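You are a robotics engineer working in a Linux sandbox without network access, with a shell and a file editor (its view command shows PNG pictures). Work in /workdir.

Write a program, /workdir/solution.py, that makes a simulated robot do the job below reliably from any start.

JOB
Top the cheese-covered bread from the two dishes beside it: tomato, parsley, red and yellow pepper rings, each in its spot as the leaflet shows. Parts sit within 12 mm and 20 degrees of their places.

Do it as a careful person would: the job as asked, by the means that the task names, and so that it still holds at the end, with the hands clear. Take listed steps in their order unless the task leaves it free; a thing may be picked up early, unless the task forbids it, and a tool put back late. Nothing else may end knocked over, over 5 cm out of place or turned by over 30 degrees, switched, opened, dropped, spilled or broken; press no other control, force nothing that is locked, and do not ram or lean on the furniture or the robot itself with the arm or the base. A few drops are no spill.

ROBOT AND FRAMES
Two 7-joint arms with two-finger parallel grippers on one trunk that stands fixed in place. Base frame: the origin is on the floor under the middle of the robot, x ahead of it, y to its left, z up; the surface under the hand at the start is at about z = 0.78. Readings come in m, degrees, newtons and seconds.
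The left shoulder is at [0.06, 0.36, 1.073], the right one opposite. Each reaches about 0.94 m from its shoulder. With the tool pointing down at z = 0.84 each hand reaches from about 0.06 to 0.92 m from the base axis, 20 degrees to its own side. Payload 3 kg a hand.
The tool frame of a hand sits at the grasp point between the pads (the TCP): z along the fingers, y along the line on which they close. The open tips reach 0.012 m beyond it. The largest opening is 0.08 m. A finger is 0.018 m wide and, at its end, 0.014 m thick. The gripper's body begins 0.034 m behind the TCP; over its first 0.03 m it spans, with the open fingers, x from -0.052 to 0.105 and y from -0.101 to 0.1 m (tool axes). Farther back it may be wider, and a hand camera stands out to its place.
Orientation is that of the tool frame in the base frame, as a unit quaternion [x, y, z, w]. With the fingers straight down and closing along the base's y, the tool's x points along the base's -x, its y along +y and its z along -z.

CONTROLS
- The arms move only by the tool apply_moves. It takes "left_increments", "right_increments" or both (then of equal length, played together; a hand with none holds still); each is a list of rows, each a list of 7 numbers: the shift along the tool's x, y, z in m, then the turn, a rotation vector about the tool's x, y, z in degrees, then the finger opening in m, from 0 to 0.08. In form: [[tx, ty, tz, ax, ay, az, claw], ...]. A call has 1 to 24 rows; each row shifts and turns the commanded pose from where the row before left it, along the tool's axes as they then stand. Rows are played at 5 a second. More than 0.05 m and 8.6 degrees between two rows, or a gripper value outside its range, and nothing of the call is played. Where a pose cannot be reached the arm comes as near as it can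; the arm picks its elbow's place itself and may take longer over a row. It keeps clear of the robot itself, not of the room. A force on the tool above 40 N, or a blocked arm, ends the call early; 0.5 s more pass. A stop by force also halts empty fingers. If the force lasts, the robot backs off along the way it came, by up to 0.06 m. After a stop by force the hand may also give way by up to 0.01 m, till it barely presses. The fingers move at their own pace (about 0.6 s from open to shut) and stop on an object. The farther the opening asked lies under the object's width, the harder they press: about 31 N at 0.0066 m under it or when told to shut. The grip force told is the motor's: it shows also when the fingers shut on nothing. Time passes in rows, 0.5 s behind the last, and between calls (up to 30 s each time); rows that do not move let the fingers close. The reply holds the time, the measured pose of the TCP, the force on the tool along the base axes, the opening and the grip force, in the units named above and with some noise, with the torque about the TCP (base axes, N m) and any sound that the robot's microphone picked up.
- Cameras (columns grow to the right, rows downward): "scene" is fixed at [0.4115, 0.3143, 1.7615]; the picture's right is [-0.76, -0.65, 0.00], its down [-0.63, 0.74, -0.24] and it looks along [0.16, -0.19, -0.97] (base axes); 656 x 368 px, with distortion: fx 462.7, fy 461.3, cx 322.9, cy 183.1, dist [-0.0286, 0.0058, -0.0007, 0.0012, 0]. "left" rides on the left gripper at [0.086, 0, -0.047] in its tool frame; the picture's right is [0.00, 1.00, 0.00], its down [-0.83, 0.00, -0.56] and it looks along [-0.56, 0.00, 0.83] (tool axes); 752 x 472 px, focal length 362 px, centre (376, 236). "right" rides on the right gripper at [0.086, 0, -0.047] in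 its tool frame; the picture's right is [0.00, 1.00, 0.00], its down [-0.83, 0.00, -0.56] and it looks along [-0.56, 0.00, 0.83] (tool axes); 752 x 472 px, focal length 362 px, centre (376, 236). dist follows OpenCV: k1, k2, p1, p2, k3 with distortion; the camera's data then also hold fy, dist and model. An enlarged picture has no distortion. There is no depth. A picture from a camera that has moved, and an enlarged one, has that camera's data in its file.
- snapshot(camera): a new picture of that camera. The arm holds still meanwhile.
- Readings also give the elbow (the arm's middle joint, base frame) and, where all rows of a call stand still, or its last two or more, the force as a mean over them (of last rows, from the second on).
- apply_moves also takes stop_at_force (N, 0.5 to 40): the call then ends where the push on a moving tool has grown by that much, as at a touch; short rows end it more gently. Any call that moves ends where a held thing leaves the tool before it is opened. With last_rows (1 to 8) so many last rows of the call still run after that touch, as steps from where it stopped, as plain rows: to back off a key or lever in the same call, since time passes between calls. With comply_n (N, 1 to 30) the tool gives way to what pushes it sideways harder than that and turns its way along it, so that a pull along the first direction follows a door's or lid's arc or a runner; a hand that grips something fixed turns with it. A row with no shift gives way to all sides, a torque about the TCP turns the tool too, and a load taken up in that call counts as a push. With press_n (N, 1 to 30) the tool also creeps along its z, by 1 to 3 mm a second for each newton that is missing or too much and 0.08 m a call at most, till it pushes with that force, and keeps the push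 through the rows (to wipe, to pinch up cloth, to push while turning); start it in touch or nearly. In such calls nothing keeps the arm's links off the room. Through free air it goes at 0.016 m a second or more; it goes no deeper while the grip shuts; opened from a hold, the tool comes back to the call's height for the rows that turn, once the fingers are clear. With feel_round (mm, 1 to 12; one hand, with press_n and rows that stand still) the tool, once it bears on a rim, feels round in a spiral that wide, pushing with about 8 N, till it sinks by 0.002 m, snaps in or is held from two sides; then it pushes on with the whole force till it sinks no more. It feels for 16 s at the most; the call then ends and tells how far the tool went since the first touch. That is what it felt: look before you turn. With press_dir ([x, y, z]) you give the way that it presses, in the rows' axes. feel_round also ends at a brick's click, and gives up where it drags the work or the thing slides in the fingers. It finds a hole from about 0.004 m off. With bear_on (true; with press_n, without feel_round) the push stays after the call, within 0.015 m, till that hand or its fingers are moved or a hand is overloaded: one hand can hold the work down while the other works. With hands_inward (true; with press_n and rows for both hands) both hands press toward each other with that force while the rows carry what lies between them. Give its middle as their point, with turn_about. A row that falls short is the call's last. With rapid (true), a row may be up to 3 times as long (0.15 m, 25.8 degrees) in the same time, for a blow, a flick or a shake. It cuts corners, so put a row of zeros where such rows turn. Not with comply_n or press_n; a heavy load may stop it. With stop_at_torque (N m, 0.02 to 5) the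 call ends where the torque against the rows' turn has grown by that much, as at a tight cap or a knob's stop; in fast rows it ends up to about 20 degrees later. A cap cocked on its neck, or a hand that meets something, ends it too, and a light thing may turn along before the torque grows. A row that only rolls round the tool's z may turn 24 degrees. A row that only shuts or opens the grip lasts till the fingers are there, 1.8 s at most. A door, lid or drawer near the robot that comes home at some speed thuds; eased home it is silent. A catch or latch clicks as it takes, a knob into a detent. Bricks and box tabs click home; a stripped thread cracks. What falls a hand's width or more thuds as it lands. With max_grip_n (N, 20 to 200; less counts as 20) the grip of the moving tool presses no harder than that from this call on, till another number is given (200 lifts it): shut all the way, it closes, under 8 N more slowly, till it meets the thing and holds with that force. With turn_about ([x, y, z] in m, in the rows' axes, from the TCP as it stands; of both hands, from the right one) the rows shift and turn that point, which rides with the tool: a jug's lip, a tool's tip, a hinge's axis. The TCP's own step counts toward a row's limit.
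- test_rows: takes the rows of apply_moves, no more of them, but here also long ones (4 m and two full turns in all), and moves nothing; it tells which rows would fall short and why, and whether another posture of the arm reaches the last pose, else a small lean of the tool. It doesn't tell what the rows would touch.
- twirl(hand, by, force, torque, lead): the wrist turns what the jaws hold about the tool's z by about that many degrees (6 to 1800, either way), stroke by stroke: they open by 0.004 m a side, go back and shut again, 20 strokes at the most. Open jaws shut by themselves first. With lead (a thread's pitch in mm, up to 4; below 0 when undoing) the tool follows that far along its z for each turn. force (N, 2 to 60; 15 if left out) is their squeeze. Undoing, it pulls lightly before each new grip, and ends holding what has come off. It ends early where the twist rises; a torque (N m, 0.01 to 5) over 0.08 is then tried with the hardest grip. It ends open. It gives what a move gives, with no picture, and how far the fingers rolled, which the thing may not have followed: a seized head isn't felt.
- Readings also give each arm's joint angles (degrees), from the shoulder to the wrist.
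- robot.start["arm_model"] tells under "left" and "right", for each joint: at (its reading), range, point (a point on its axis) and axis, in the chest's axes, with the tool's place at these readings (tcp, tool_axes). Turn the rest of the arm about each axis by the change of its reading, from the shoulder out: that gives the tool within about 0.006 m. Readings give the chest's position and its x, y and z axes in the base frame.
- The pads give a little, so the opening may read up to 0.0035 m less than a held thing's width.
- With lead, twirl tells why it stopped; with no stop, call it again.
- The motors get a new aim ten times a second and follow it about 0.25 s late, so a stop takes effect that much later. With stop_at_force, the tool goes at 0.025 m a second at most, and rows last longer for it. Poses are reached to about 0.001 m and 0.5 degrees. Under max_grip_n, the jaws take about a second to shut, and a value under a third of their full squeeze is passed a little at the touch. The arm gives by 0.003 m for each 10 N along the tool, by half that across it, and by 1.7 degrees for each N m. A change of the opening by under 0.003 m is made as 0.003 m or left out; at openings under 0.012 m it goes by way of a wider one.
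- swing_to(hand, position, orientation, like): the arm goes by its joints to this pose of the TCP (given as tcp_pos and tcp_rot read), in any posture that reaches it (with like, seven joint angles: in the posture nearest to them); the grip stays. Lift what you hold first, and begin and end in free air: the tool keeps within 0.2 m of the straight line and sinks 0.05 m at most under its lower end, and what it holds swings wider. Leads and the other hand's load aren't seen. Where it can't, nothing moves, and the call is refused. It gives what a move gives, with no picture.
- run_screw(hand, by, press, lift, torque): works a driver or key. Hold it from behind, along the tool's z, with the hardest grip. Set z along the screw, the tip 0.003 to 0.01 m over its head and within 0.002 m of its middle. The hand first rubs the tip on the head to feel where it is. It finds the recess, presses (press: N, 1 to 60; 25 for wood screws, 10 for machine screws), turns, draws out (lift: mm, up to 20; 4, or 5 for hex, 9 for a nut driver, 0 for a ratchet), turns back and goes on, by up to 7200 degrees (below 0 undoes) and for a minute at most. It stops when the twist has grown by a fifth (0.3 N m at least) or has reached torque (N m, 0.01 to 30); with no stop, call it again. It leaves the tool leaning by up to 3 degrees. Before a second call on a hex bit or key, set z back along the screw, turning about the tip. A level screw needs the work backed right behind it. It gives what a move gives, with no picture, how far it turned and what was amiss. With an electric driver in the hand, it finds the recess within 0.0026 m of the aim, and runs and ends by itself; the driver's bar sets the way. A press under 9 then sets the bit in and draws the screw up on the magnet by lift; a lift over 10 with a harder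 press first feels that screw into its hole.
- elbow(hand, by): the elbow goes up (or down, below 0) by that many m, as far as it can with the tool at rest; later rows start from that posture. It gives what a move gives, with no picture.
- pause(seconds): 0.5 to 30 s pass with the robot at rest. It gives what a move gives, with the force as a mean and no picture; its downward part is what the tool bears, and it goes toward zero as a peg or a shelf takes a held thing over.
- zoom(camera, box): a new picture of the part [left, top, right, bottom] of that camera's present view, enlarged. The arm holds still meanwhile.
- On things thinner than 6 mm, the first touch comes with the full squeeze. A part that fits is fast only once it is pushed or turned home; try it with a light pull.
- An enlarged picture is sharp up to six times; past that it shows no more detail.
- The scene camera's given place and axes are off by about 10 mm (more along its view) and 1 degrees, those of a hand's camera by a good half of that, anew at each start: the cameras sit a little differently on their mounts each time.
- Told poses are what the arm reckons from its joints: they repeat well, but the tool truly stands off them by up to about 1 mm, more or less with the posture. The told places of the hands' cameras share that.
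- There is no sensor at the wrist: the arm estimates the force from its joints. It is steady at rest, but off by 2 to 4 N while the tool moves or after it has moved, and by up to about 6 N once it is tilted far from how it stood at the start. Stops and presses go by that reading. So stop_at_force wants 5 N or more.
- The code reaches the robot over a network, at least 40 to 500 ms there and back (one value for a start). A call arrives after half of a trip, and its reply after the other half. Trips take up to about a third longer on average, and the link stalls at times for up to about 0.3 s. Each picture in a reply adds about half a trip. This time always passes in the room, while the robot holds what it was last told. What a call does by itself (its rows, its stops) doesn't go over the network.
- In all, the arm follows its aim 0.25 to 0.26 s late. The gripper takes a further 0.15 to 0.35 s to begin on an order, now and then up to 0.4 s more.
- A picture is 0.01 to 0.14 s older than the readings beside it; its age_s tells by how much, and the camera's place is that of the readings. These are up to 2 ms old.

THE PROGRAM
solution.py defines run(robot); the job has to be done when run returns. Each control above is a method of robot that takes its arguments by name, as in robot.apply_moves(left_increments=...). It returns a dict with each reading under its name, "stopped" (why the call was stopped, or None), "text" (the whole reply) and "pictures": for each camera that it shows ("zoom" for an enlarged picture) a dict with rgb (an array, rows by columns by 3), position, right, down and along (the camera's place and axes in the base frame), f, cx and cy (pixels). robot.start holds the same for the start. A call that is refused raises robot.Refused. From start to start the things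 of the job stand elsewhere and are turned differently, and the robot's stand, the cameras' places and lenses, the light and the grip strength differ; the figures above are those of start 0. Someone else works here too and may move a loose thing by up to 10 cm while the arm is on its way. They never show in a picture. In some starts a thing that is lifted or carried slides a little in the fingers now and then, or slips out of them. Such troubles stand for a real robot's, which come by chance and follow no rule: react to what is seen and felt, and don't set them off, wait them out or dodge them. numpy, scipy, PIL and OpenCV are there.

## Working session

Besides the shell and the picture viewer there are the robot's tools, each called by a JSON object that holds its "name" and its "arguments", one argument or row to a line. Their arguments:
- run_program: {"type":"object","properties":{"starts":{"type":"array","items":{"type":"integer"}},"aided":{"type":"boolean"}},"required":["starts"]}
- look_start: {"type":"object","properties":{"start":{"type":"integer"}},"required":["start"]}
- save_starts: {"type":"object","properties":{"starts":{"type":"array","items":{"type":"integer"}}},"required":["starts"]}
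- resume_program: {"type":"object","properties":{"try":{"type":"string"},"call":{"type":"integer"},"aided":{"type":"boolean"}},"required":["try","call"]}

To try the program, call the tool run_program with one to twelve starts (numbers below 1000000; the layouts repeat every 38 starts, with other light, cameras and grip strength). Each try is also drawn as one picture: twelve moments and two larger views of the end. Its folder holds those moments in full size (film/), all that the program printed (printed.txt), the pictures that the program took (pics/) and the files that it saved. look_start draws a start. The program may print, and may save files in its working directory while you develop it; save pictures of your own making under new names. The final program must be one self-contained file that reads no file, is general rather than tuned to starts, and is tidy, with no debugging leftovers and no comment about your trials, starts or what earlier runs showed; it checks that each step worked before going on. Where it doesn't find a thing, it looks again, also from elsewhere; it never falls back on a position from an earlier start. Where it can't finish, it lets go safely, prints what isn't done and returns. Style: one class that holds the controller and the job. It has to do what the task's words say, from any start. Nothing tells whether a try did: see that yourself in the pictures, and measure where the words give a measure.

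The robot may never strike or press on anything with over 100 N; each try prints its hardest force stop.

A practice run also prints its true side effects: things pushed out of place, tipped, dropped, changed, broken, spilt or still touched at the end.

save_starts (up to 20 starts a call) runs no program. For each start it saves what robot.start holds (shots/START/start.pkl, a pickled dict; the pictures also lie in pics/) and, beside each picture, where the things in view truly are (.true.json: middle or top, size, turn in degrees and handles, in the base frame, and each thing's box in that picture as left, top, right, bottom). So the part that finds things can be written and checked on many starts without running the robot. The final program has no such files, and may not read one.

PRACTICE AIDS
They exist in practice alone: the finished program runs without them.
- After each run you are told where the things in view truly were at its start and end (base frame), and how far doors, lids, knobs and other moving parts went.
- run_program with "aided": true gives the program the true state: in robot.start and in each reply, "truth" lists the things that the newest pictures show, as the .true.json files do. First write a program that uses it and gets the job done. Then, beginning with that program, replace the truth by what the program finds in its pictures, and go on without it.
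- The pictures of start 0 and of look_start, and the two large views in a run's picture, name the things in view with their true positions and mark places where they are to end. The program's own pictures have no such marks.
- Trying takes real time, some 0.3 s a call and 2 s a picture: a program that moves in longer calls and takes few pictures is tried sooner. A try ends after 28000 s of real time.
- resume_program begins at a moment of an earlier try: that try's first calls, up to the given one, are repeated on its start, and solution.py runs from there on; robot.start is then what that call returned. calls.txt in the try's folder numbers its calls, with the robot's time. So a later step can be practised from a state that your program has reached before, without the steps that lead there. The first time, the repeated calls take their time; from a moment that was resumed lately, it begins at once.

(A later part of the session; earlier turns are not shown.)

```bash
cd /workdir && cp dev/main.py solution.py && wc -l dev/main.py && sed -n 1,420p dev/main.py
```

```text
773 dev/main.py
"""Tops the cheese-covered bread with tomato, pepper rings and parsley as the leaflet shows.

Lengths are in metres and angles in degrees. A pose of the hand is an array
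[x, y, z, azimuth, lean]: the hand camera looks towards the azimuth, and the
lean tips the fingers back from it.
"""
from collections import Counter, namedtuple

import cv2
import numpy as np
from scipy.optimize import least_squares
from scipy.spatial.transform import Rotation

# Heights of the surfaces, and of the hand on its ways.
TABLE, DISH_FLOOR, BOARD_TOP, CHEESE_TEXTURE, BREAD_TOP = 0.780, 0.784, 0.796, 0.812, 0.814
LEAFLET_TOP, CLEAR_HEIGHT, PARK_HEIGHT = 1.045, 0.87, 1.15
HOVER, CARRY = 0.06, 0.024

# The robot: shoulders in the base frame, camera and hull in the tool frame.
SIDE = {'left': 1, 'right': -1}
SHOULDER = {hand: np.array([0.06, 0.36 * side, 1.073]) for hand, side in SIDE.items()}
CAMERA = np.array([0.086, 0, -0.047])
SIGHT_LINE = np.array([-0.42, 0, 0.907])
FINGERS_IN_VIEW = 0.32
FINGER = np.array([[x, y] for x in np.linspace(-0.009, 0.009, 5) for y in (0, 0.007, 0.014)])
HULL = np.array([[x, y * side, z] for side in (1, -1) for x, y, z in (
    (0, 0.054, 0.012), (0.035, 0.101, -0.034), (-0.035, 0.101, -0.034), (-0.052, 0.05, -0.034),
    (0.105, 0.035, -0.034), (0.035, 0.105, -0.1), (-0.035, 0.105, -0.1), (0.06, 0.06, -0.25),
    (-0.06, 0.06, -0.25))])
LEANS = (0, 12, 20, 26)

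View = namedtuple('View', 'rgb position axes focal centre bend fingers')
Colour = namedtuple('Colour', 'hue spread chroma')
Grip = namedtuple('Grip', 'width opening least_force tip_height')
Shape = namedtuple('Shape', 'name colour outline hole halo height depth period grip', defaults=(None,))
Place = namedtuple('Place', 'shape xy yaw z score', defaults=(TABLE, 1.0))
Hold = namedtuple('Hold', 'cost place pose')


def wrap(angle, period=360):
    return (angle + period / 2) % period - period / 2


def heading(angle):
    return np.stack([np.cos(np.radians(angle)), np.sin(np.radians(angle))], -1)


def bearing(vector):
    return np.degrees(np.arctan2(vector[1], vector[0]))


def spin(angle):
    c, s = heading(angle)
    return np.array([[c, -s], [s, c]])


def length(vectors):
    return np.linalg.norm(vectors, axis=-1)


def to_base(place, points):
    return place.xy + np.asarray(points) @ spin(place.yaw).T


def to_local(place, points):
    return (np.asarray(points) - place.xy) @ spin(place.yaw)


def outside(place, points):
    """How far the points lie outside a rectangular thing; below zero inside it."""
    return (abs(to_local(place, points)) - place.shape.outline.max(0)).max(-1)


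def tool_axes(pose):
    (c, s), (k, n) = heading(pose[3]), heading(pose[4])
    return np.array([[-c * k, -s, -c * n], [-s * k, c, -s * n], [n, 0, -k]])


def raised(pose, by):
    return pose + [0, 0, by, 0, 0]


def lobed(radius, lobe=0.0):
    angles = np.arange(0, 360, 5)
    return heading(angles) * (radius + lobe * heading(3 * angles)[:, :1])


def rounded(width, depth, corner):
    arc = heading(np.arange(2.5, 360, 5))
    return np.sign(arc) * (np.array([width, depth]) / 2 - corner) + corner * arc


# A shape has its colour (None: white) inside the outline, and lacks it in the hole and the halo.
# The outline stands at the given height, reaches down by the depth and repeats with the period.
RING = lobed(0.0156, 0.0009), lobed(0.0113, 0.0012), lobed(0.0186, 0.0009), 0.009, 0.009, 120
RING_GRIP = Grip(0.032, 0.0307, 0.7, 0.002)
RED = Shape('red pepper ring', Colour(3, 13, 50), *RING, RING_GRIP)
YELLOW = Shape('yellow pepper ring', Colour(52, 15, 85), *RING, RING_GRIP)
GREEN = Shape('green pepper ring', Colour(105, 30, 22), *RING, RING_GRIP)
TOMATO = Shape('tomato slice', Colour(4, 17, 45), lobed(0.0152), None, lobed(0.018), 0.009, 0.008, 120,
               Grip(0.031, 0.0281, 0.7, 0.002))
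TUFT = Shape('parsley tuft', Colour(110, 35, 18), lobed(0.0102), None, lobed(0.0135), 0.0105, 0.0075, 360,
             Grip(0.022, 0.0205, 1.5, 0.0035))
BREAD = Shape('bread', Colour(12, 17, 95), rounded(0.114, 0.11, 0.008), rounded(0.101, 0.097, 0.006),
              rounded(0.126, 0.122, 0.012), 0.014, 0.003, 90)
CHEESE = Shape('cheese', Colour(55, 14, 30), rounded(0.1, 0.096, 0.006), None,
               rounded(0.16, 0.156, 0.02), 0.016, 0, 90)
BOARD = Shape('board', Colour(33, 11, 55), rounded(0.218, 0.188, 0.02), None,
              rounded(0.238, 0.208, 0.03), 0.016, 0, 180)
DISH = Shape('dish', None, rounded(0.179, 0.189, 0.016), None, rounded(0.198, 0.208, 0.026), 0.011, 0, 180)
LEAFLET = Shape('leaflet', None, rounded(0.42, 0.008, 0) + [0, 0.008], None,
                rounded(0.46, 0.016, 0) + [0, 0.004], 0, 0, 360)

# How far the leaves of a tuft stand out, from 0 to 9, every 5 degrees round it as the leaflet draws it.
LEAVES = [int(digit) for digit in '457876444433221100235664323334688778776446665333222222222334443467557975']

# The leaflet's steps in their order, with the spots in the bread's frame (y towards the leaflet).
RECIPE = ((TOMATO, (0, 0)),
          (RED, (-0.033, 0.033)), (RED, (0.033, -0.033)),
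          (YELLOW, (0.033, 0.033)), (YELLOW, (-0.033, -0.033)),
          (TUFT, (0, 0.0395)), (TUFT, (0, -0.0395)), (TUFT, (-0.04, 0)), (TUFT, (0.04, 0)))
DISH_SPOTS = ((-0.25, 0), (0.225, 0))


def white_of(rgb):
    """The colour cast of a picture, from its bright and nearly grey pixels."""
    pixels = rgb[::4, ::4].reshape(-1, 3).astype(float)
    pixels = pixels[(pixels.min(1) > 90) & (pixels.max(1) < 252)]
    ratios, white = np.log(pixels / pixels[:, 1:2]), np.zeros(3)
    for window in (0.2, 0.12, 0.08, 0.05):
        near = ratios[abs(ratios - white).max(1) < window]
        if len(near):
            white = np.median(near, 0)
    return np.exp(white)


def balanced(rgb, white):
    """The picture without its colour cast. What is overexposed stays white."""
    return np.minimum(rgb / white, 255 / white.max()).astype(np.float32)


def remount(view, error):
    """The view of a camera that sits off its given place by a shift and a rotation vector."""
    return view._replace(position=view.position + view.axes @ error[:3],
                         axes=view.axes @ Rotation.from_rotvec(error[3:]).as_matrix())


def slopes(view, xy, z):
    """Directions (right and down per unit along the view) in which points appear."""
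    local = (xy - view.position[:2]) @ view.axes[:2] + (z - view.position[2]) * view.axes[2]
    return np.clip(local[..., :2] / np.maximum(local[..., 2:], 1e-6), -2, 2)


def ground(view, slope, z):
    """Where those directions meet the height z."""
    rays = slope @ view.axes[:, :2].T + view.axes[:, 2]
    return view.position[:2] + rays[..., :2] * (z - view.position[2]) / rays[..., 2:]


def grid(half, cell):
    steps = np.arange(-half, half + 1) * cell
    return np.stack(np.meshgrid(steps, steps), -1)


def top_view(view, xy, z, half, cell):
    """The plane at height z round xy as seen from straight above, and which of it is in view."""
    slope = slopes(view, xy + grid(half, cell), z)
    pixels = view.centre + view.focal * slope * (1 + view.bend * (slope ** 2).sum(-1, keepdims=True))
    seen = ((pixels >= 0) & (pixels <= np.subtract(view.rgb.shape[1::-1], 1))).all(-1)
    image = cv2.remap(view.rgb, pixels.astype(np.float32), None, cv2.INTER_LINEAR)
    return cv2.GaussianBlur(image, (0, 0), 0.7), seen & (slope[..., 1] < view.fingers)


def tints(image, seen, colour):
    """Maps of +1 where the colour is, -1 where it is not and 0 out of view: from strict to lax."""
    hue, saturation, value = cv2.split(cv2.cvtColor(image, cv2.COLOR_RGB2HSV))
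    for level in (1.0, 0.7, 0.5):
        if colour is None:
            fit = np.minimum((0.17 - saturation) / 0.05, (value - 60 - 70 * level) / 20)
        else:
            fit = np.minimum((colour.spread - abs(wrap(hue - colour.hue))) / 3,
                             (saturation * value / (colour.chroma * level) - 1) * 4)
        yield np.clip(fit, -1, 1) * seen


def stencil(shape, yaw, eye, cell):
    """Weights that score the silhouette of a shape, as seen from eye, against its surroundings."""
    shrink = eye[2] / (eye[2] + np.linspace(0, shape.depth, 5))
    half = int((length(shape.halo).max() + length(eye[:2]) * (1 - shrink[-1])) / cell) + 3

    def layers(outline):
        drawn = np.zeros((len(shrink), 2 * half + 1, 2 * half + 1), np.uint8)
        for layer, scale in zip(drawn, shrink):
            corners = (eye[:2] + (outline @ spin(yaw).T - eye[:2]) * scale) / cell + half
            cv2.fillPoly(layer, [np.round(corners * 16).astype(np.int32)], 1, shift=4)
        return drawn

    body = layers(shape.outline).any(0)
    if shape.hole is not None:
        body &= ~layers(shape.hole).all(0)
    around = layers(shape.halo).any(0) & ~body
    return cv2.GaussianBlur((body / body.sum() - around / around.sum()).astype(np.float32) / 2, (0, 0), 1.2)


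def matches(view, shape, xy, z, search, cell, yaws, count=1):
    """The best places, with scores up to 1, for a shape that stands at height z near xy."""
    stencils = [stencil(shape, yaw, view.position - [*xy, z + shape.height], cell) for yaw in yaws]
    steps = int(search / cell)
    maps = list(tints(*top_view(view, xy, z + shape.height, len(stencils[0]) // 2 + steps, cell), shape.colour))
    scores = np.array([np.max([cv2.matchTemplate(m, s, cv2.TM_CCORR) for m in maps], 0) for s in stencils])
    best, found = scores.max(0), []
    for _ in range(count):
        _, score, _, (column, row) = cv2.minMaxLoc(best)
        yaw = yaws[scores[:, row, column].argmax()]
        found.append(Place(shape, xy + (np.array([column, row]) - steps) * cell, yaw, z, score))
        cv2.circle(best, (column, row), int(1.5 * shape.outline.max() / cell), -1, -1)
    return found


def measure(view, part, search):
    """The exact place of a part. A ring's lobes tell its turn, and so do the tomato's seeds."""
    yaws = np.arange(0, 120, 4) if part.shape.hole is not None else [part.yaw]
    part = matches(view, part.shape, part.xy, part.z, search, 0.0004, yaws)[0]
    if part.shape is TOMATO:
        image, _ = top_view(view, part.xy, part.z + TOMATO.height, 40, 0.0003)
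        spots = grid(40, 0.0003) @ [1, 1j]
        seeds = (image[..., 1] - image[..., 2]) * np.exp(3j * np.angle(spots))
        part = part._replace(yaw=np.angle(seeds[abs(abs(spots) - 0.0088) < 0.002].mean(), deg=True) / 3)
    return part


def leaf_turn(view, tuft):
    """The turn of a tuft, from its ragged outline as seen from nearly straight above."""
    green = next(tints(*top_view(view, tuft.xy, tuft.z + 0.006, 70, 0.0002), TUFT.colour))
    reach = cv2.warpPolar(green, (70, 360), (70, 70), 70, cv2.INTER_LINEAR).sum(1)
    waves = np.fft.rfft(LEAVES).conj() * np.fft.rfft(reach)[:len(LEAVES) // 2 + 1]
    waves[:3] *= (0, 0, 0.25)  # Size, offset and a slanted view make the longest waves.
    return np.fft.irfft(waves, 360).argmax()


def mount_error(views, xy):
    """The camera's true seat: the one that puts the cheese at the same place in all views."""
    marks, pairs = [], []
    for view in views:
        image, seen = top_view(view, xy, CHEESE_TEXTURE, 110, 0.0005)
        grey = cv2.normalize(image[..., 1], None, 0, 255, cv2.NORM_MINMAX, cv2.CV_8U)
        points, looks = cv2.SIFT_create(contrastThreshold=0.02).detectAndCompute(grey, seen.astype(np.uint8))
        if len(points) < 20:
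            raise RuntimeError('the cheese is not in view')
        marks.append((view, xy + (cv2.KeyPoint_convert(points) - 110) * 0.0005, looks))
    for (first, p, p_looks), (second, q, q_looks) in zip(marks, marks[1:] + marks[:1]):
        found = [a for a, b in cv2.BFMatcher().knnMatch(p_looks, q_looks, k=2) if a.distance < 0.8 * b.distance]
        if len(found) < 10:
            raise RuntimeError('the views of the cheese do not match')
        p, q = p[[m.queryIdx for m in found]], q[[m.trainIdx for m in found]]
        good = length(p - q - np.median(p - q, 0)) < 0.004
        pairs.append([(first, slopes(first, p[good], CHEESE_TEXTURE)),
                      (second, slopes(second, q[good], CHEESE_TEXTURE))])

    def gaps(error):
        return [np.subtract(*(ground(remount(view, error), slope, CHEESE_TEXTURE) for view, slope in pair))
                for pair in pairs]

    usual = np.array([0.005] * 3 + [0.01] * 3)
    error = least_squares(lambda e: np.append(np.vstack(gaps(e)), e / usual * 0.001), np.zeros(6),
                          loss='soft_l1', f_scale=0.0005, x_scale=usual).x
    if not all(len(gap) > 7 and np.median(length(gap)) < 0.001 for gap in gaps(error)):
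        raise RuntimeError('the views of the cheese do not agree')
    return error


class PizzaJob:
    """The controller and the job. One hand works while the other is parked.

    A step that fails raises RuntimeError with the hand empty; the job then looks afresh and goes on.
    """

    def __init__(self, robot):
        self.robot = robot
        self.readings = robot.start
        self.hand, self.opening, self.free_gaps = 'right', 0.08, []
        self.whites, self.mounts = {}, {}
        self.bread = self.board = self.leaflet = None
        self.dishes, self.parts = [], []
        self.viewpoint, self.failed_azimuths = 0, []

    # Moving the hand

    def reading(self, name):
        return self.readings[f'{self.hand}_{name}']

    def azimuth(self, xy, angle):
        """The angle as the wrist has to take it, within its range, when the hand is at xy."""
        middle = bearing(xy - SHOULDER[self.hand][:2]) - 45 * SIDE[self.hand]
        return middle + wrap(angle - middle)

    def pose(self):
        position, axes = np.array(self.reading('tcp_pos')), Rotation.from_quat(self.reading('tcp_rot')).as_matrix()
        return np.array([*position, self.azimuth(position[:2], bearing(axes[:, 1]) - 90),
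                         np.degrees(np.arcsin(axes[2, 0]))])

    def rows(self, poses, step, turn):
        """Increments that lead straight from pose to pose."""
        start, rows = self.pose(), []
        position, axes = start[:3], Rotation.from_quat(self.reading('tcp_rot')).as_matrix()
        for end in poses:
            count = int(max(length((end - start)[:3]) / step, length((end - start)[3:]) / turn)) + 1
            for pose in np.linspace(start, end, count + 1)[1:]:
                rotation = Rotation.from_matrix(axes.T @ tool_axes(pose)).as_rotvec(degrees=True)
                rows.append(np.r_[(pose[:3] - position) @ axes, rotation, self.opening].tolist())
                position, axes = pose[:3], tool_axes(pose)
            start = end
        return rows

    def play(self, rows, **options):
        """Plays the rows and tells whether all of them ran. Meeting something is a failure."""
        for first in range(0, len(rows), 24):
            self.readings = self.robot.apply_moves(**{f'{self.hand}_increments': rows[first:first + 24]}, **options)
            stopped = self.readings['stopped']
            if stopped and 'left the tool' not in stopped:
                raise RuntimeError(stopped)
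            if stopped:
                return False
        self.free_gaps.append(self.reading('finger_gap'))
        return True

    def move(self, poses, step=0.04, within=0.006, **options):
        """Moves through the poses and makes sure that the hand has reached the last one."""
        for _ in range(5):
            ended = self.play(self.rows(poses, step, 7) + [[0] * 6 + [self.opening]], **options)
            miss, poses = self.pose() - poses[-1], poses[-1:]
            if length(miss[:3]) < within and abs(miss[3:]).max() < 2:
                return
            if ended and length(miss[:3]) > 0.02:
                break
        raise RuntimeError('the hand did not get where it was sent')

    def set_fingers(self, opening):
        self.opening = float(opening)
        self.play([[0] * 6 + [self.opening]])

    def strain(self, pose):
        """A cost for a pose that is near the ends of the arm's reach or the wrist's range."""
        along = tool_axes(pose)[:, 2]
        wrist = pose[:3] - 0.207 * along - SHOULDER[self.hand]
        stretch = np.hypot(wrist @ along, length(np.cross(wrist, along)) - 0.088)
        twist = (pose[3] - bearing(pose[:3] - SHOULDER[self.hand])) * SIDE[self.hand]
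        if not 0.18 < stretch < 0.712 or abs(twist + 45) > 152:
            return np.inf
        return max(0, stretch - 0.685) * 120 + max(0, 0.26 - stretch) * 40 + max(0, abs(twist) - 60) / 50

    def leaflet_gap(self, pose):
        """How far the hand stays from the leaning leaflet, or above it while its place is unknown."""
        hull = pose[:3] + HULL @ tool_axes(pose).T
        gap = hull[:, 2] - LEAFLET_TOP
        if self.leaflet:
            x, y = to_local(self.leaflet, hull[:, :2]).T
            gap = np.max([gap, abs(x) - 0.24, 0.45 * (hull[:, 2] - TABLE) - 0.89 * y], 0)
        return gap.min()

    def passes_leaflet(self, poses, gap):
        return all(self.leaflet_gap(pose) > gap for a, b in zip(poses, poses[1:]) for pose in np.linspace(a, b, 9))

    def route(self, goal, onward=()):
        """A way to the goal, up and round the shoulder, from which the onward poses are in reach."""
        shoulder = SHOULDER[self.hand][:2]

        def polar(pose, floor, reach):
            angle = bearing(pose[:2] - shoulder)
            return np.array([min(length(pose[:2] - shoulder), reach), angle, max(pose[2], floor), *pose[3:]])

        for floor, reach in ((CLEAR_HEIGHT, 1.0), (CLEAR_HEIGHT, 0.6), (0.95, 0.6), (1.12, 0.55)):
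            swing = np.linspace(polar(self.pose(), floor, reach), polar(goal, floor, reach), 4)
            swing[1:3, 0] = np.maximum(swing[1:3, 0], 0.33)
            way = [np.r_[shoulder + radius * heading(angle), rest] for radius, angle, *rest in
                   (polar(self.pose(), CLEAR_HEIGHT, 1), *swing, polar(goal, CLEAR_HEIGHT, 1))] + [goal]
            way = [b for a, b in zip([self.pose()] + way, way) if abs(b - a).max() > 1e-4] or [goal]
            if self.passes_leaflet(way, 0.01) and self.passes_leaflet(onward, 0.002):
                rows = self.rows(way + list(onward), 0.4, 90)
                if 'short' not in self.robot.test_rows(**{f'{self.hand}_increments': rows})['text']:
                    return way
        return None

    def park(self):
        angle = 68 * SIDE[self.hand]
        way = self.route(np.r_[SHOULDER[self.hand][:2] + 0.33 * heading(angle), PARK_HEIGHT, angle, 0])
        if not way:
            raise RuntimeError(f'the {self.hand} hand has no way out')
        self.move(way, within=0.02)

    def change_hands(self):
        """Parks the working hand and lets the other one work from now on."""
        self.park()
        self.hand, self.opening = 'left' if self.hand == 'right' else 'right', 0.08

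    # Looking

    def look(self, camera=None, box=None):
        """A view by the working hand's camera, or another; enlarged if a box is given."""
        camera = camera or self.hand
        reply = self.robot.zoom(camera=camera, box=box) if box else self.robot.snapshot(camera=camera)
        picture = reply['pictures']['zoom' if box else camera]
        if camera not in self.whites:
            self.whites[camera] = white_of(picture['rgb'])
        view = View(balanced(picture['rgb'], self.whites[camera]), np.array(picture['position']),
                    np.array([picture[axis] for axis in ('right', 'down', 'along')]).T,
                    np.array([picture['f'], picture.get('fy', picture['f'])]),
                    np.array([picture['cx'], picture['cy']]), picture.get('dist', [0])[0],
                    FINGERS_IN_VIEW if camera in SIDE else np.inf)
        return remount(view, self.mounts.get(camera, np.zeros(6)))

    def close_up(self, view, place):
        """An enlargement of the part of the present view that shows this thing."""
        rim = to_base(place, place.shape.halo)
        pixels = view.centre + view.focal * np.vstack([slopes(view, rim, place.z + up) for up in (0, 0.03)])
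        size = np.array(view.rgb.shape[1::-1])
        half = size * min(0.5, (np.ptp(pixels, axis=0) / size).max() / 2)
        middle = np.clip((pixels.min(0) + pixels.max(0)) / 2, half, size - half)
        return self.look(box=np.r_[middle - half, middle + half].astype(int).tolist())
```

```bash
cd /workdir && sed -n 420,900p dev/main.py
```

```text
    def look_down(self, xy, height, turn=0, slant=0):
        """Takes the hand's camera to that height over xy, as far as the arm allows without a slant."""
        self.opening = 0.08
        for aside in (0, 25, -25, 50, -50):
            for lean in (10, 20, 0, -15, -30):
                angle = bearing(xy - SHOULDER[self.hand][:2]) + turn + aside + self.viewpoint
                pose = np.array([0, 0, 0, self.azimuth(xy, angle), max(lean - slant, -30)], float)
                sight = tool_axes(pose) @ SIGHT_LINE
                pose[:3] = np.r_[xy, BOARD_TOP] + sight * height / sight[2] - tool_axes(pose) @ CAMERA
                way = self.strain(pose) < 4 and self.leaflet_gap(pose) > 0.025 and self.route(pose)
                if way:
                    self.move(way, within=0.02)
                    return self.look()
        raise RuntimeError('there is no way to look at the table')

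    def bread_guesses(self):
        """Likely places of the bread: its last one, then by the scene camera, then by the hand's."""
        if self.bread:
            yield self.bread.xy
        for angle in (None, -40, 0, -75):
            if angle is None:
                view = self.look('scene')
            else:
                view = self.look_down(SHOULDER[self.hand][:2] + 0.5 * heading(angle * SIDE[self.hand]), 0.42)
            patches = matches(view, CHEESE, np.array([0.5, 0]), BOARD_TOP, 0.65, 0.003, np.arange(0, 90, 10), 4)
            scored = [(patch.score + matches(view, BREAD, patch.xy, BOARD_TOP, 0.015, 0.0015,
                                             np.arange(0, 90, 5))[0].score, patch.xy) for patch in patches]
            yield from (xy for score, xy in sorted(scored, key=lambda s: -s[0])[:2] if score > 0.6)

    def find_leaflet(self, view, bread):
        """The leaflet's foot: a white edge beyond one side of the bread with print behind it."""
        edges = []
        for yaw in bread.yaw + np.arange(0, 360, 90):
            edge = matches(view, LEAFLET, to_base(bread._replace(yaw=yaw), (0.11, 0.15)), TABLE, 0.13, 0.002,
                           yaw + np.arange(-30, 31, 1.5))[0]
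            image, seen = top_view(view, to_base(edge, (0, 0.05)), TABLE, 25, 0.002)
            if edge.score > 0.45 and (np.ptp(image, axis=2) * seen > 50).mean() > 0.05:
                edges.append(edge)
        return max(edges, key=lambda edge: edge.score, default=None)

    def find_bread(self):
        """Finds the bread, its board and the leaflet from high above, and gives that view."""
        for xy in self.bread_guesses():
            view = self.look_down(xy, 0.35)
            bread = matches(view, BREAD, xy, BOARD_TOP, 0.12, 0.002, np.arange(0, 90, 3))[0]
            if bread.score > 0.25 and length(bread.xy - xy) > 0.05:
                view = self.look_down(bread.xy, 0.35)
            leaflet = bread.score > 0.25 and (self.find_leaflet(view, bread) or self.leaflet)
            if leaflet:
                front = (self.bread or leaflet).yaw
                yaws = front + wrap(bread.yaw - front, 90) + np.arange(-4, 4.1, 0.5)
                self.bread, self.leaflet = matches(view, BREAD, bread.xy, BOARD_TOP, 0.012, 0.0007, yaws)[0], leaflet
                self.board = matches(view, BOARD, self.bread.xy, TABLE, 0.1, 0.002, np.arange(0, 180, 3))[0]
                return view
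        raise RuntimeError('the bread and its leaflet are not found')

    def calibrate(self):
        """Measures the seat of the hand's camera. The first view is repeated, to tell a moved bread."""
        views = [self.look_down(self.bread.xy, height, turn * SIDE[self.hand])
                 for height, turn in ((0.28, 0), (0.22, -65), (0.17, 55), (0.28, 0))]
        self.mounts[self.hand] = mount_error(views, self.bread.xy)

    def find_dish(self, xy):
        """Finds the dish near xy, from right above it, and gives it with that view."""
        for turn in (0, 0, 40, -40):
            view = self.look_down(xy, 0.28, turn)
            dish = matches(view, DISH, xy, TABLE, 0.12, 0.002, np.arange(0, 180, 3))[0]
            if dish.score > 0.4 and length(dish.xy - xy) < 0.045:
                return dish, view
            xy = dish.xy if dish.score > 0.2 else xy
        raise RuntimeError('a dish is not found')

    def supports(self):
        """The things that parts may lie on, highest first, each with the height of its floor."""
        return [(self.bread, BREAD_TOP), (self.board, BOARD_TOP)] + [(dish, DISH_FLOOR) for dish in self.dishes]

    def list_parts(self, sights):
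        """Lists the parts that the views show, each view round the thing that it was aimed at."""
        found = []
        for view, aim in sights:
            for shape in (TOMATO, RED, YELLOW, GREEN, TUFT):
                for rough in matches(view, shape, aim.xy, BOARD_TOP, 0.19, 0.001, (0, 40, 80), 6):
                    slope = slopes(view, rough.xy, BOARD_TOP + shape.height)
                    z = next((z for thing, z in self.supports()
                              if outside(thing, ground(view, slope, z + shape.height)) < 0), TABLE)
                    xy = ground(view, slope, z + shape.height)
                    x, y = to_local(self.leaflet, xy)
                    if rough.score > 0.25 and (abs(x) > 0.24 or y < 0):
                        part = measure(view, Place(shape, xy, 0, z), 0.005)
                        if shape is TUFT:
                            part = part._replace(yaw=leaf_turn(view, part))
                        blur = length(view.position - [*xy, z]) / view.focal[0]
                        found.append((part.score - 150 * blur - length(xy - view.position[:2]), part))
        self.parts = []
        for _, part in sorted(found, key=lambda f: -f[0]):
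            if part.score > 0.53 and all(length(part.xy - other.xy) > 0.016 for other in self.parts):
                self.parts.append(part)

    def all_in_sight(self):
        clear = Counter(part.shape.name for part in self.parts if part.score > 0.65)
        return not Counter(shape.name for shape, _ in RECIPE) - clear

    def survey(self):
        """Looks afresh at the bread and, unless it is finished, at both dishes.

        While parts are unaccounted for, as when one reflects a lamp, it looks from other sides too.
        """
        view = self.find_bread()
        if self.hand not in self.mounts:
            self.calibrate()
            view = self.find_bread()
        sights = [(view, self.bread), (self.close_up(view, self.bread), self.bread)]
        self.list_parts(sights)
        if not self.missing():
            return
        dishes = []
        for xy in [dish.xy for dish in self.dishes] or to_base(self.bread, DISH_SPOTS):
            dish, view = self.find_dish(xy)
            dishes.append(dish)
            sights += [(view, dish), (self.close_up(view, dish), dish)]
        self.dishes = dishes
        self.list_parts(sights)
        for turn in (-60, 60):
            for thing in (self.bread, *self.dishes):
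                if not self.all_in_sight():
                    view = self.look_down(thing.xy, 0.22, turn, slant=20)
                    sights += [(view, thing), (self.close_up(view, thing), thing)]
                    self.list_parts(sights)

    # Planning

    def seated(self, shape, spot):
        """The part that lies in this spot as the leaflet shows, if there is one."""
        for part in self.parts:
            if (part.shape is shape and length(to_local(self.bread, part.xy) - spot) < 0.009
                    and abs(wrap(part.yaw - self.bread.yaw, shape.period)) < 12):
                return part
        return None

    def missing(self):
        return [step for step, (shape, spot) in enumerate(RECIPE) if not self.seated(shape, spot)]

    def grasp_pose(self, place, angle, lean):
        """The pose with the pads round a part and the finger tips just over what it lies on."""
        c, s = heading(lean)
        height = place.shape.grip.tip_height + 0.012 * c + 0.009 * s
        xy = place.xy + heading(angle) * (height - place.shape.height / 2) * s / c
        return np.array([*xy, place.z + height, self.azimuth(xy, angle), lean])

    def crowding(self, place, angle, opening, others):
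        """A cost for a part and the fingers beside it coming close to other parts, rims and edges."""
        grip = place.shape.grip
        fingers = FINGER + [0, opening / 2]
        fingers = to_base(place._replace(yaw=angle), np.vstack([fingers, -fingers]))
        room = min((min(length(fingers - other.xy).min(), length(place.xy - other.xy) - grip.width / 2)
                    - other.shape.grip.width / 2 for other in others), default=1)
        cost = max(0, 0.004 - room) * 1500 if room > -0.001 else np.inf
        for thing, floor in self.supports():
            if floor == place.z == DISH_FLOOR and outside(thing, place.xy) < 0:
                cost += max(0, outside(thing, fingers).max() + 0.012 - grip.tip_height) * 700
            elif floor >= place.z and outside(thing, place.xy) > 0:
                cost += max(0, 0.003 - outside(thing, fingers).min()) * 1500
        return cost

    def holds(self, places, opening, others):
        """The ways to have the fingers round a part at the first of the places, or else at another."""
        for angle in places[0].yaw + np.arange(0, 180, 7.5):
            costs = [self.crowding(place, angle, opening, others) + length(place.xy - places[0].xy) * 400
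                     for place in places]
            place = places[np.argmin(costs)]
            for pose in (self.grasp_pose(place, angle + flip, lean) for flip in (0, 180) for lean in LEANS):
                gap = self.leaflet_gap(pose)
                cost = min(costs) + self.strain(pose) + pose[4] / 16 + max(0, 0.02 - gap) * 150
                if gap > 0.003 and np.isfinite(cost):
                    yield Hold(cost, place, pose)

    def carry_way(self, take, put):
        """The poses over the two ends of a carry, just high enough to clear the toppings."""
        lift = BREAD_TOP + CARRY
        return [raised(hold.pose, lift - hold.place.z) for hold in (take, put)]

    def plan(self, shape, spot):
        """Chooses a free part and how to hold it, so that it arrives turned as on the leaflet."""
        done = [self.seated(*step) for step in RECIPE]
        free = [part for part in self.parts if part.shape is shape and all(part is not other for other in done)]
        shifts = sorted((shift for shift in grid(3, 0.002).reshape(-1, 2) if length(shift) < 0.0061), key=length)
        goals = [Place(shape, xy, self.bread.yaw, BREAD_TOP) for xy in to_base(self.bread, np.add(spot, shifts))]
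        options, start = [], self.pose()
        for part in [part for part in free if part.z == BREAD_TOP] or free:
            others = [other for other in self.parts if other is not part]
            puts = list(self.holds(goals, shape.grip.width + 0.003, others))
            for take in self.holds([part], shape.grip.width + 0.007, others):
                cost = take.cost + abs(take.pose[3] - start[3]) / 360 + 20 * max(0, 0.65 - part.score)
                cost += 2 * sum(abs(take.pose[3] - failed) < 20 for failed in self.failed_azimuths)
                for put in puts:
                    turn = put.pose[3] - take.pose[3]
                    askew = abs(wrap(part.yaw + turn - self.bread.yaw, shape.period))
                    if put.pose[4] == take.pose[4] and askew < 50:
                        options.append((cost + put.cost + abs(turn) / 90 + askew, take, put))
        if not options:
            raise RuntimeError(f'no {shape.name} can be brought to its spot')
        costs = np.array([cost for cost, _, _ in options])
        angles = np.array([(take.pose[3], put.pose[3]) for _, take, put in options])
        for _ in range(16):
            best = costs.argmin()
            _, take, put = options[best]
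            way = self.route(raised(take.pose, HOVER), [take.pose, *self.carry_way(take, put), put.pose])
            if way:
                return way, take, put
            costs += 1.5 * (abs(angles - angles[best]) < 25).sum(1) ** 2
        raise RuntimeError(f'the {shape.name} is out of reach')

    # Handling

    def lower(self, pose):
        """Comes down on a pose, the last part slowly and ready to stop at a touch."""
        self.move([raised(pose, 0.014)], step=0.015, within=0.002)
        self.move([pose], step=0.003, within=0.0012, stop_at_force=8)

    def rise(self):
        pose = self.pose()
        self.move([raised(pose, 0.015), raised(pose, HOVER)], step=0.015)

    def pinch(self, grip):
        """Closes on a part a millimetre at a time, until it is just held.

        The jaws stop on millimetre steps and squeeze hard when asked for less than the
        step they are on, so each opening is asked a little above one of these steps.
        """
        for opening in grip.opening - 0.001 * np.arange(5):
            phase = np.angle(np.exp(2000j * np.pi * np.array(self.free_gaps)).sum()) / (2000 * np.pi)
            self.set_fingers(phase + round(opening - phase, 3) + 0.00029)
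            if self.reading('grip_force') > grip.least_force:
                return
            self.free_gaps = []
            self.set_fingers(grip.width + 0.007)
        raise RuntimeError('the fingers found nothing to hold')

    def check_load(self, view, put):
        """Checks that the part is still held. Gives the pose that sets it down as it now sits."""
        pose, shape = self.pose(), put.place.shape
        due = put.place._replace(xy=put.place.xy + (pose - put.pose)[:2], z=BREAD_TOP + (pose - put.pose)[2])
        seen = measure(view._replace(fingers=np.inf), due, 0.012)
        if seen.score < 0.5 and self.reading('grip_force') < 0.4:
            return None
        shift = seen.xy - due.xy
        if seen.score < 0.5 or length(shift) < 0.003:
            return raised(put.pose, 0.001)
        slant = (view.position[:2] - due.xy) / (view.position[2] - due.z - shape.height)
        sunk = np.clip(shift @ slant / (slant @ slant), 0, 0.007)
        return put.pose + np.r_[sunk * slant - shift, 0.001 + sunk, 0, 0]

    def check_bread(self, view):
        """Makes sure that the bread has stayed: its rim or one of its toppings shows in place."""
        rim = matches(view, BREAD, self.bread.xy, BOARD_TOP, 0.008, 0.001, self.bread.yaw + np.arange(-12, 13, 2))[0]
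        marks = [(part, measure(view, part, 0.008), 0.6) for part in self.parts if part.z == BREAD_TOP]
        if not any(seen.score > least and length(seen.xy - was.xy) < 0.0045
                   and abs(wrap(seen.yaw - was.yaw, was.shape.period)) < 9
                   for was, seen, least in [(self.bread, rim, 0.1)] + marks):
            raise RuntimeError('the bread is not where it was')

    def deliver(self, take, put):
        """Carries the held part to its spot, or back to where it lay if it cannot go there."""
        over_take, over_put = self.carry_way(take, put)
        try:
            self.move([over_take], step=0.015)
            self.move([over_put], step=0.025)
            view = self.look()
            pose = self.check_load(view, put)
            if pose is not None:
                self.check_bread(view)
                self.lower(pose)
        except RuntimeError:
            self.move([np.r_[self.pose()[:2], over_put[2], self.pose()[3:]]], step=0.015)
            self.move([over_take], step=0.025)
            self.lower(raised(take.pose, 0.001))
            raise
        if pose is None:
            raise RuntimeError(f'the {put.place.shape.name} has slipped out')

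    def lay(self, shape, spot, slack):
        """Brings one part to its spot and checks how it lies there.

        The slack says how far a close look at the part may differ from the survey.
        """
        way, take, put = self.plan(shape, spot)
        self.failed_azimuths.append(take.pose[3])
        self.opening, self.free_gaps = shape.grip.width + 0.012, []
        self.move(way)
        part = measure(self.look(), take.place, 0.02)
        turn = wrap(part.yaw - take.place.yaw, shape.period)
        if part.score < 0.45 or length(part.xy - take.place.xy) > 0.005 * slack or abs(turn) > 12 * slack:
            raise RuntimeError(f'the {shape.name} is not where it was')
        self.parts = [other for other in self.parts if other is not take.place]
        take = Hold(take.cost, part, self.grasp_pose(part, take.pose[3] + turn, take.pose[4]))
        self.opening = shape.grip.width + 0.007
        try:
            self.lower(take.pose)
            self.pinch(shape.grip)
            self.deliver(take, put)
        finally:
            self.set_fingers(max(self.opening, shape.grip.width + 0.003))
            self.rise()
        part = measure(self.look(), put.place, 0.012)
        self.parts.append(part)
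        if part.score < 0.4 or not self.seated(shape, spot):
            raise RuntimeError(f'the {shape.name} does not lie well')
        self.failed_azimuths.clear()

    # The job

    def make_room(self):
        """Lifts both hands over the leaflet and parks them, which frees the scene camera's view."""
        for hand in ('right', 'left'):
            self.hand = hand
            self.move([raised(self.pose(), PARK_HEIGHT - self.pose()[2])], within=0.02)
            self.park()

    def top_bread(self):
        """Lays what is missing until a fresh look shows it finished, or the tries are used up."""
        tries, failures = Counter(), Counter()
        for attempt in range(24):
            step, self.viewpoint = None, (0, 20, -20)[attempt % 3]
            try:
                self.survey()
                steps = [step for step in self.missing() if tries[step] < 7]
                if not steps:
                    return
                for step in steps:
                    tries[step] += 1
                    self.lay(*RECIPE[step], slack=tries[step])
            except (RuntimeError, self.robot.Refused) as trouble:
                print(f'Looking again: {trouble}')
                failures[step] += 1
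                if failures[step] % 3 == 0:
                    self.change_hands()

    def run(self):
        try:
            self.make_room()
            self.top_bread()
            self.park()
        except (RuntimeError, self.robot.Refused) as trouble:
            print(f'Stopped: {trouble}')
        for step in self.missing():
            shape, spot = RECIPE[step]
            print(f'Not done: the {shape.name} at {spot}')
        if not self.missing():
            print('The bread is topped as the leaflet shows.')


def run(robot):
    PizzaJob(robot).run()
```

```bash
cd /workdir && ls runs | tail -30; cat dev/build.sh; cat dev/hook_drop.py; ls dev; for k in 0 5; do echo == $k; cat runs/025_start$k/printed.txt | cut -c1-220 | head -60; done
```

```text
022_start4
022_start5
022_start6
022_start9
023_start10
023_start11
023_start13
023_start14
023_start15
023_start16
023_start17
023_start24
023_start46
023_start7
024_start14
024_start15
024_start18
024_start20
024_start21
024_start22
024_start25
024_start39
024_start41
024_start47
025_start0
025_start16
025_start2
025_start24
025_start5
025_start9
#!/bin/bash
# usage: build.sh [hookfile]
cd /workdir; python - "$1" <<'P'
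import sys
hook=open(sys.argv[1]).read().strip() if sys.argv[1] else 'pass'
open('solution.py','w').write(open('dev/main.py').read()+open('dev/debug.py').read().replace('HOOK',hook))
P
python -m py_compile solution.py
    count = 0
    def deliver(s, take, put):
        s.count += 1
        rng = np.random.default_rng(int(s.robot.start['left_tcp_pos'][0] * 1e4 + s.bread.xy[1] * 1e3) + s.count)
        if s.count in (1, 4, 8, 11):
            a, b = s.carry_way(take, put); u = rng.uniform(0.15, 0.98)
            s.move([a], step=0.015); s.move([a + u * (b - a)], step=0.025)
            log('   DROP at', s.pose(), to_local(s.bread, s.pose()[:2]))
            o = s.opening; s.set_fingers(o + 0.008); s.set_fingers(o)
        super().deliver(take, put)
a.png
aided.py
b.png
build.sh
core.py
data.py
debug.py
ends.py
gl.py
griptest.py
hook_drop.py
hook_tuft.py
lib.py
main.py
main_v1.py
mont.py
off.py
rect.py
rv.py
scene0.png
scene1.png
t1.py
t10.py
t11.py
t12.py
t13.py
t14.py
t15.py
t16.py
t17.py
t2.py
t3.py
t4.py
t5.py
t6.py
t7.py
t8.py
t9.py
ta.py
tb.py
tc.py
td.py
te.py
tuft.py
== 0
Looking again: the tomato slice has slipped out
Looking again: the red pepper ring has slipped out
Looking again: the parsley tuft has slipped out
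Looking again: the parsley tuft has slipped out
Looking again: stopped in row 2 (left hand): the force on the tool changed by as much as was asked; the commanded pose now lies on the row's line, as far along as the tool got
Looking again: stopped in row 2 (left hand): the force on the tool changed by as much as was asked; the commanded pose now lies on the row's line, as far along as the tool got
Looking again: stopped in row 3 (left hand): the force on the tool changed by as much as was asked; the commanded pose now lies on the row's line, as far along as the tool got
Looking again: no parsley tuft can be brought to its spot
Looking again: stopped in row 3 (right hand): the force on the tool changed by as much as was asked; the commanded pose now lies on the row's line, as far along as the tool got
Looking again: no parsley tuft can be brought to its spot
Looking again: stopped in row 3 (left hand): the force on the tool changed by as much as was asked; the commanded pose now lies on the row's line, as far along as the tool got
Not done: the parsley tuft at (0.04, 0)
== 5
Looking again: the tomato slice has slipped out
Looking again: stopped in row 6 (left hand): the force on the tool changed by as much as was asked; the commanded pose now lies on the row's line, as far along as the tool got
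Looking again: stopped in row 6 (left hand): the force on the tool changed by as much as was asked; the commanded pose now lies on the row's line, as far along as the tool got
Looking again: stopped in row 5 (right hand): the force on the tool changed by as much as was asked; the commanded pose now lies on the row's line, as far along as the tool got
Looking again: stopped in row 6 (right hand): the force on the tool changed by as much as was asked; the commanded pose now lies on the row's line, as far along as the tool got
Looking again: stopped in row 6 (right hand): the force on the tool changed by as much as was asked; the commanded pose now lies on the row's line, as far along as the tool got
Looking again: stopped in row 6 (left hand): the force on the tool changed by as much as was asked; the commanded pose now lies on the row's line, as far along as the tool got
Looking again: the yellow pepper ring has slipped out
Looking again: the parsley tuft has slipped out
Looking again: stopped in row 6 (left hand): the force on the tool changed by as much as was asked; the commanded pose now lies on the row's line, as far along as the tool got
Looking again: stopped in row 6 (left hand): the force on the tool changed by as much as was asked; the commanded pose now lies on the row's line, as far along as the tool got
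Looking again: no parsley tuft can be brought to its spot
Looking again: no parsley tuft can be brought to its spot
Looking again: no parsley tuft can be brought to its spot
Looking again: no parsley tuft can be brought to its spot
Looking again: no parsley tuft can be brought to its spot
Looking again: no parsley tuft can be brought to its spot
Looking again: no parsley tuft can be brought to its spot
Not done: the tomato slice at (0, 0)
Not done: the parsley tuft at (0.04, 0)
```

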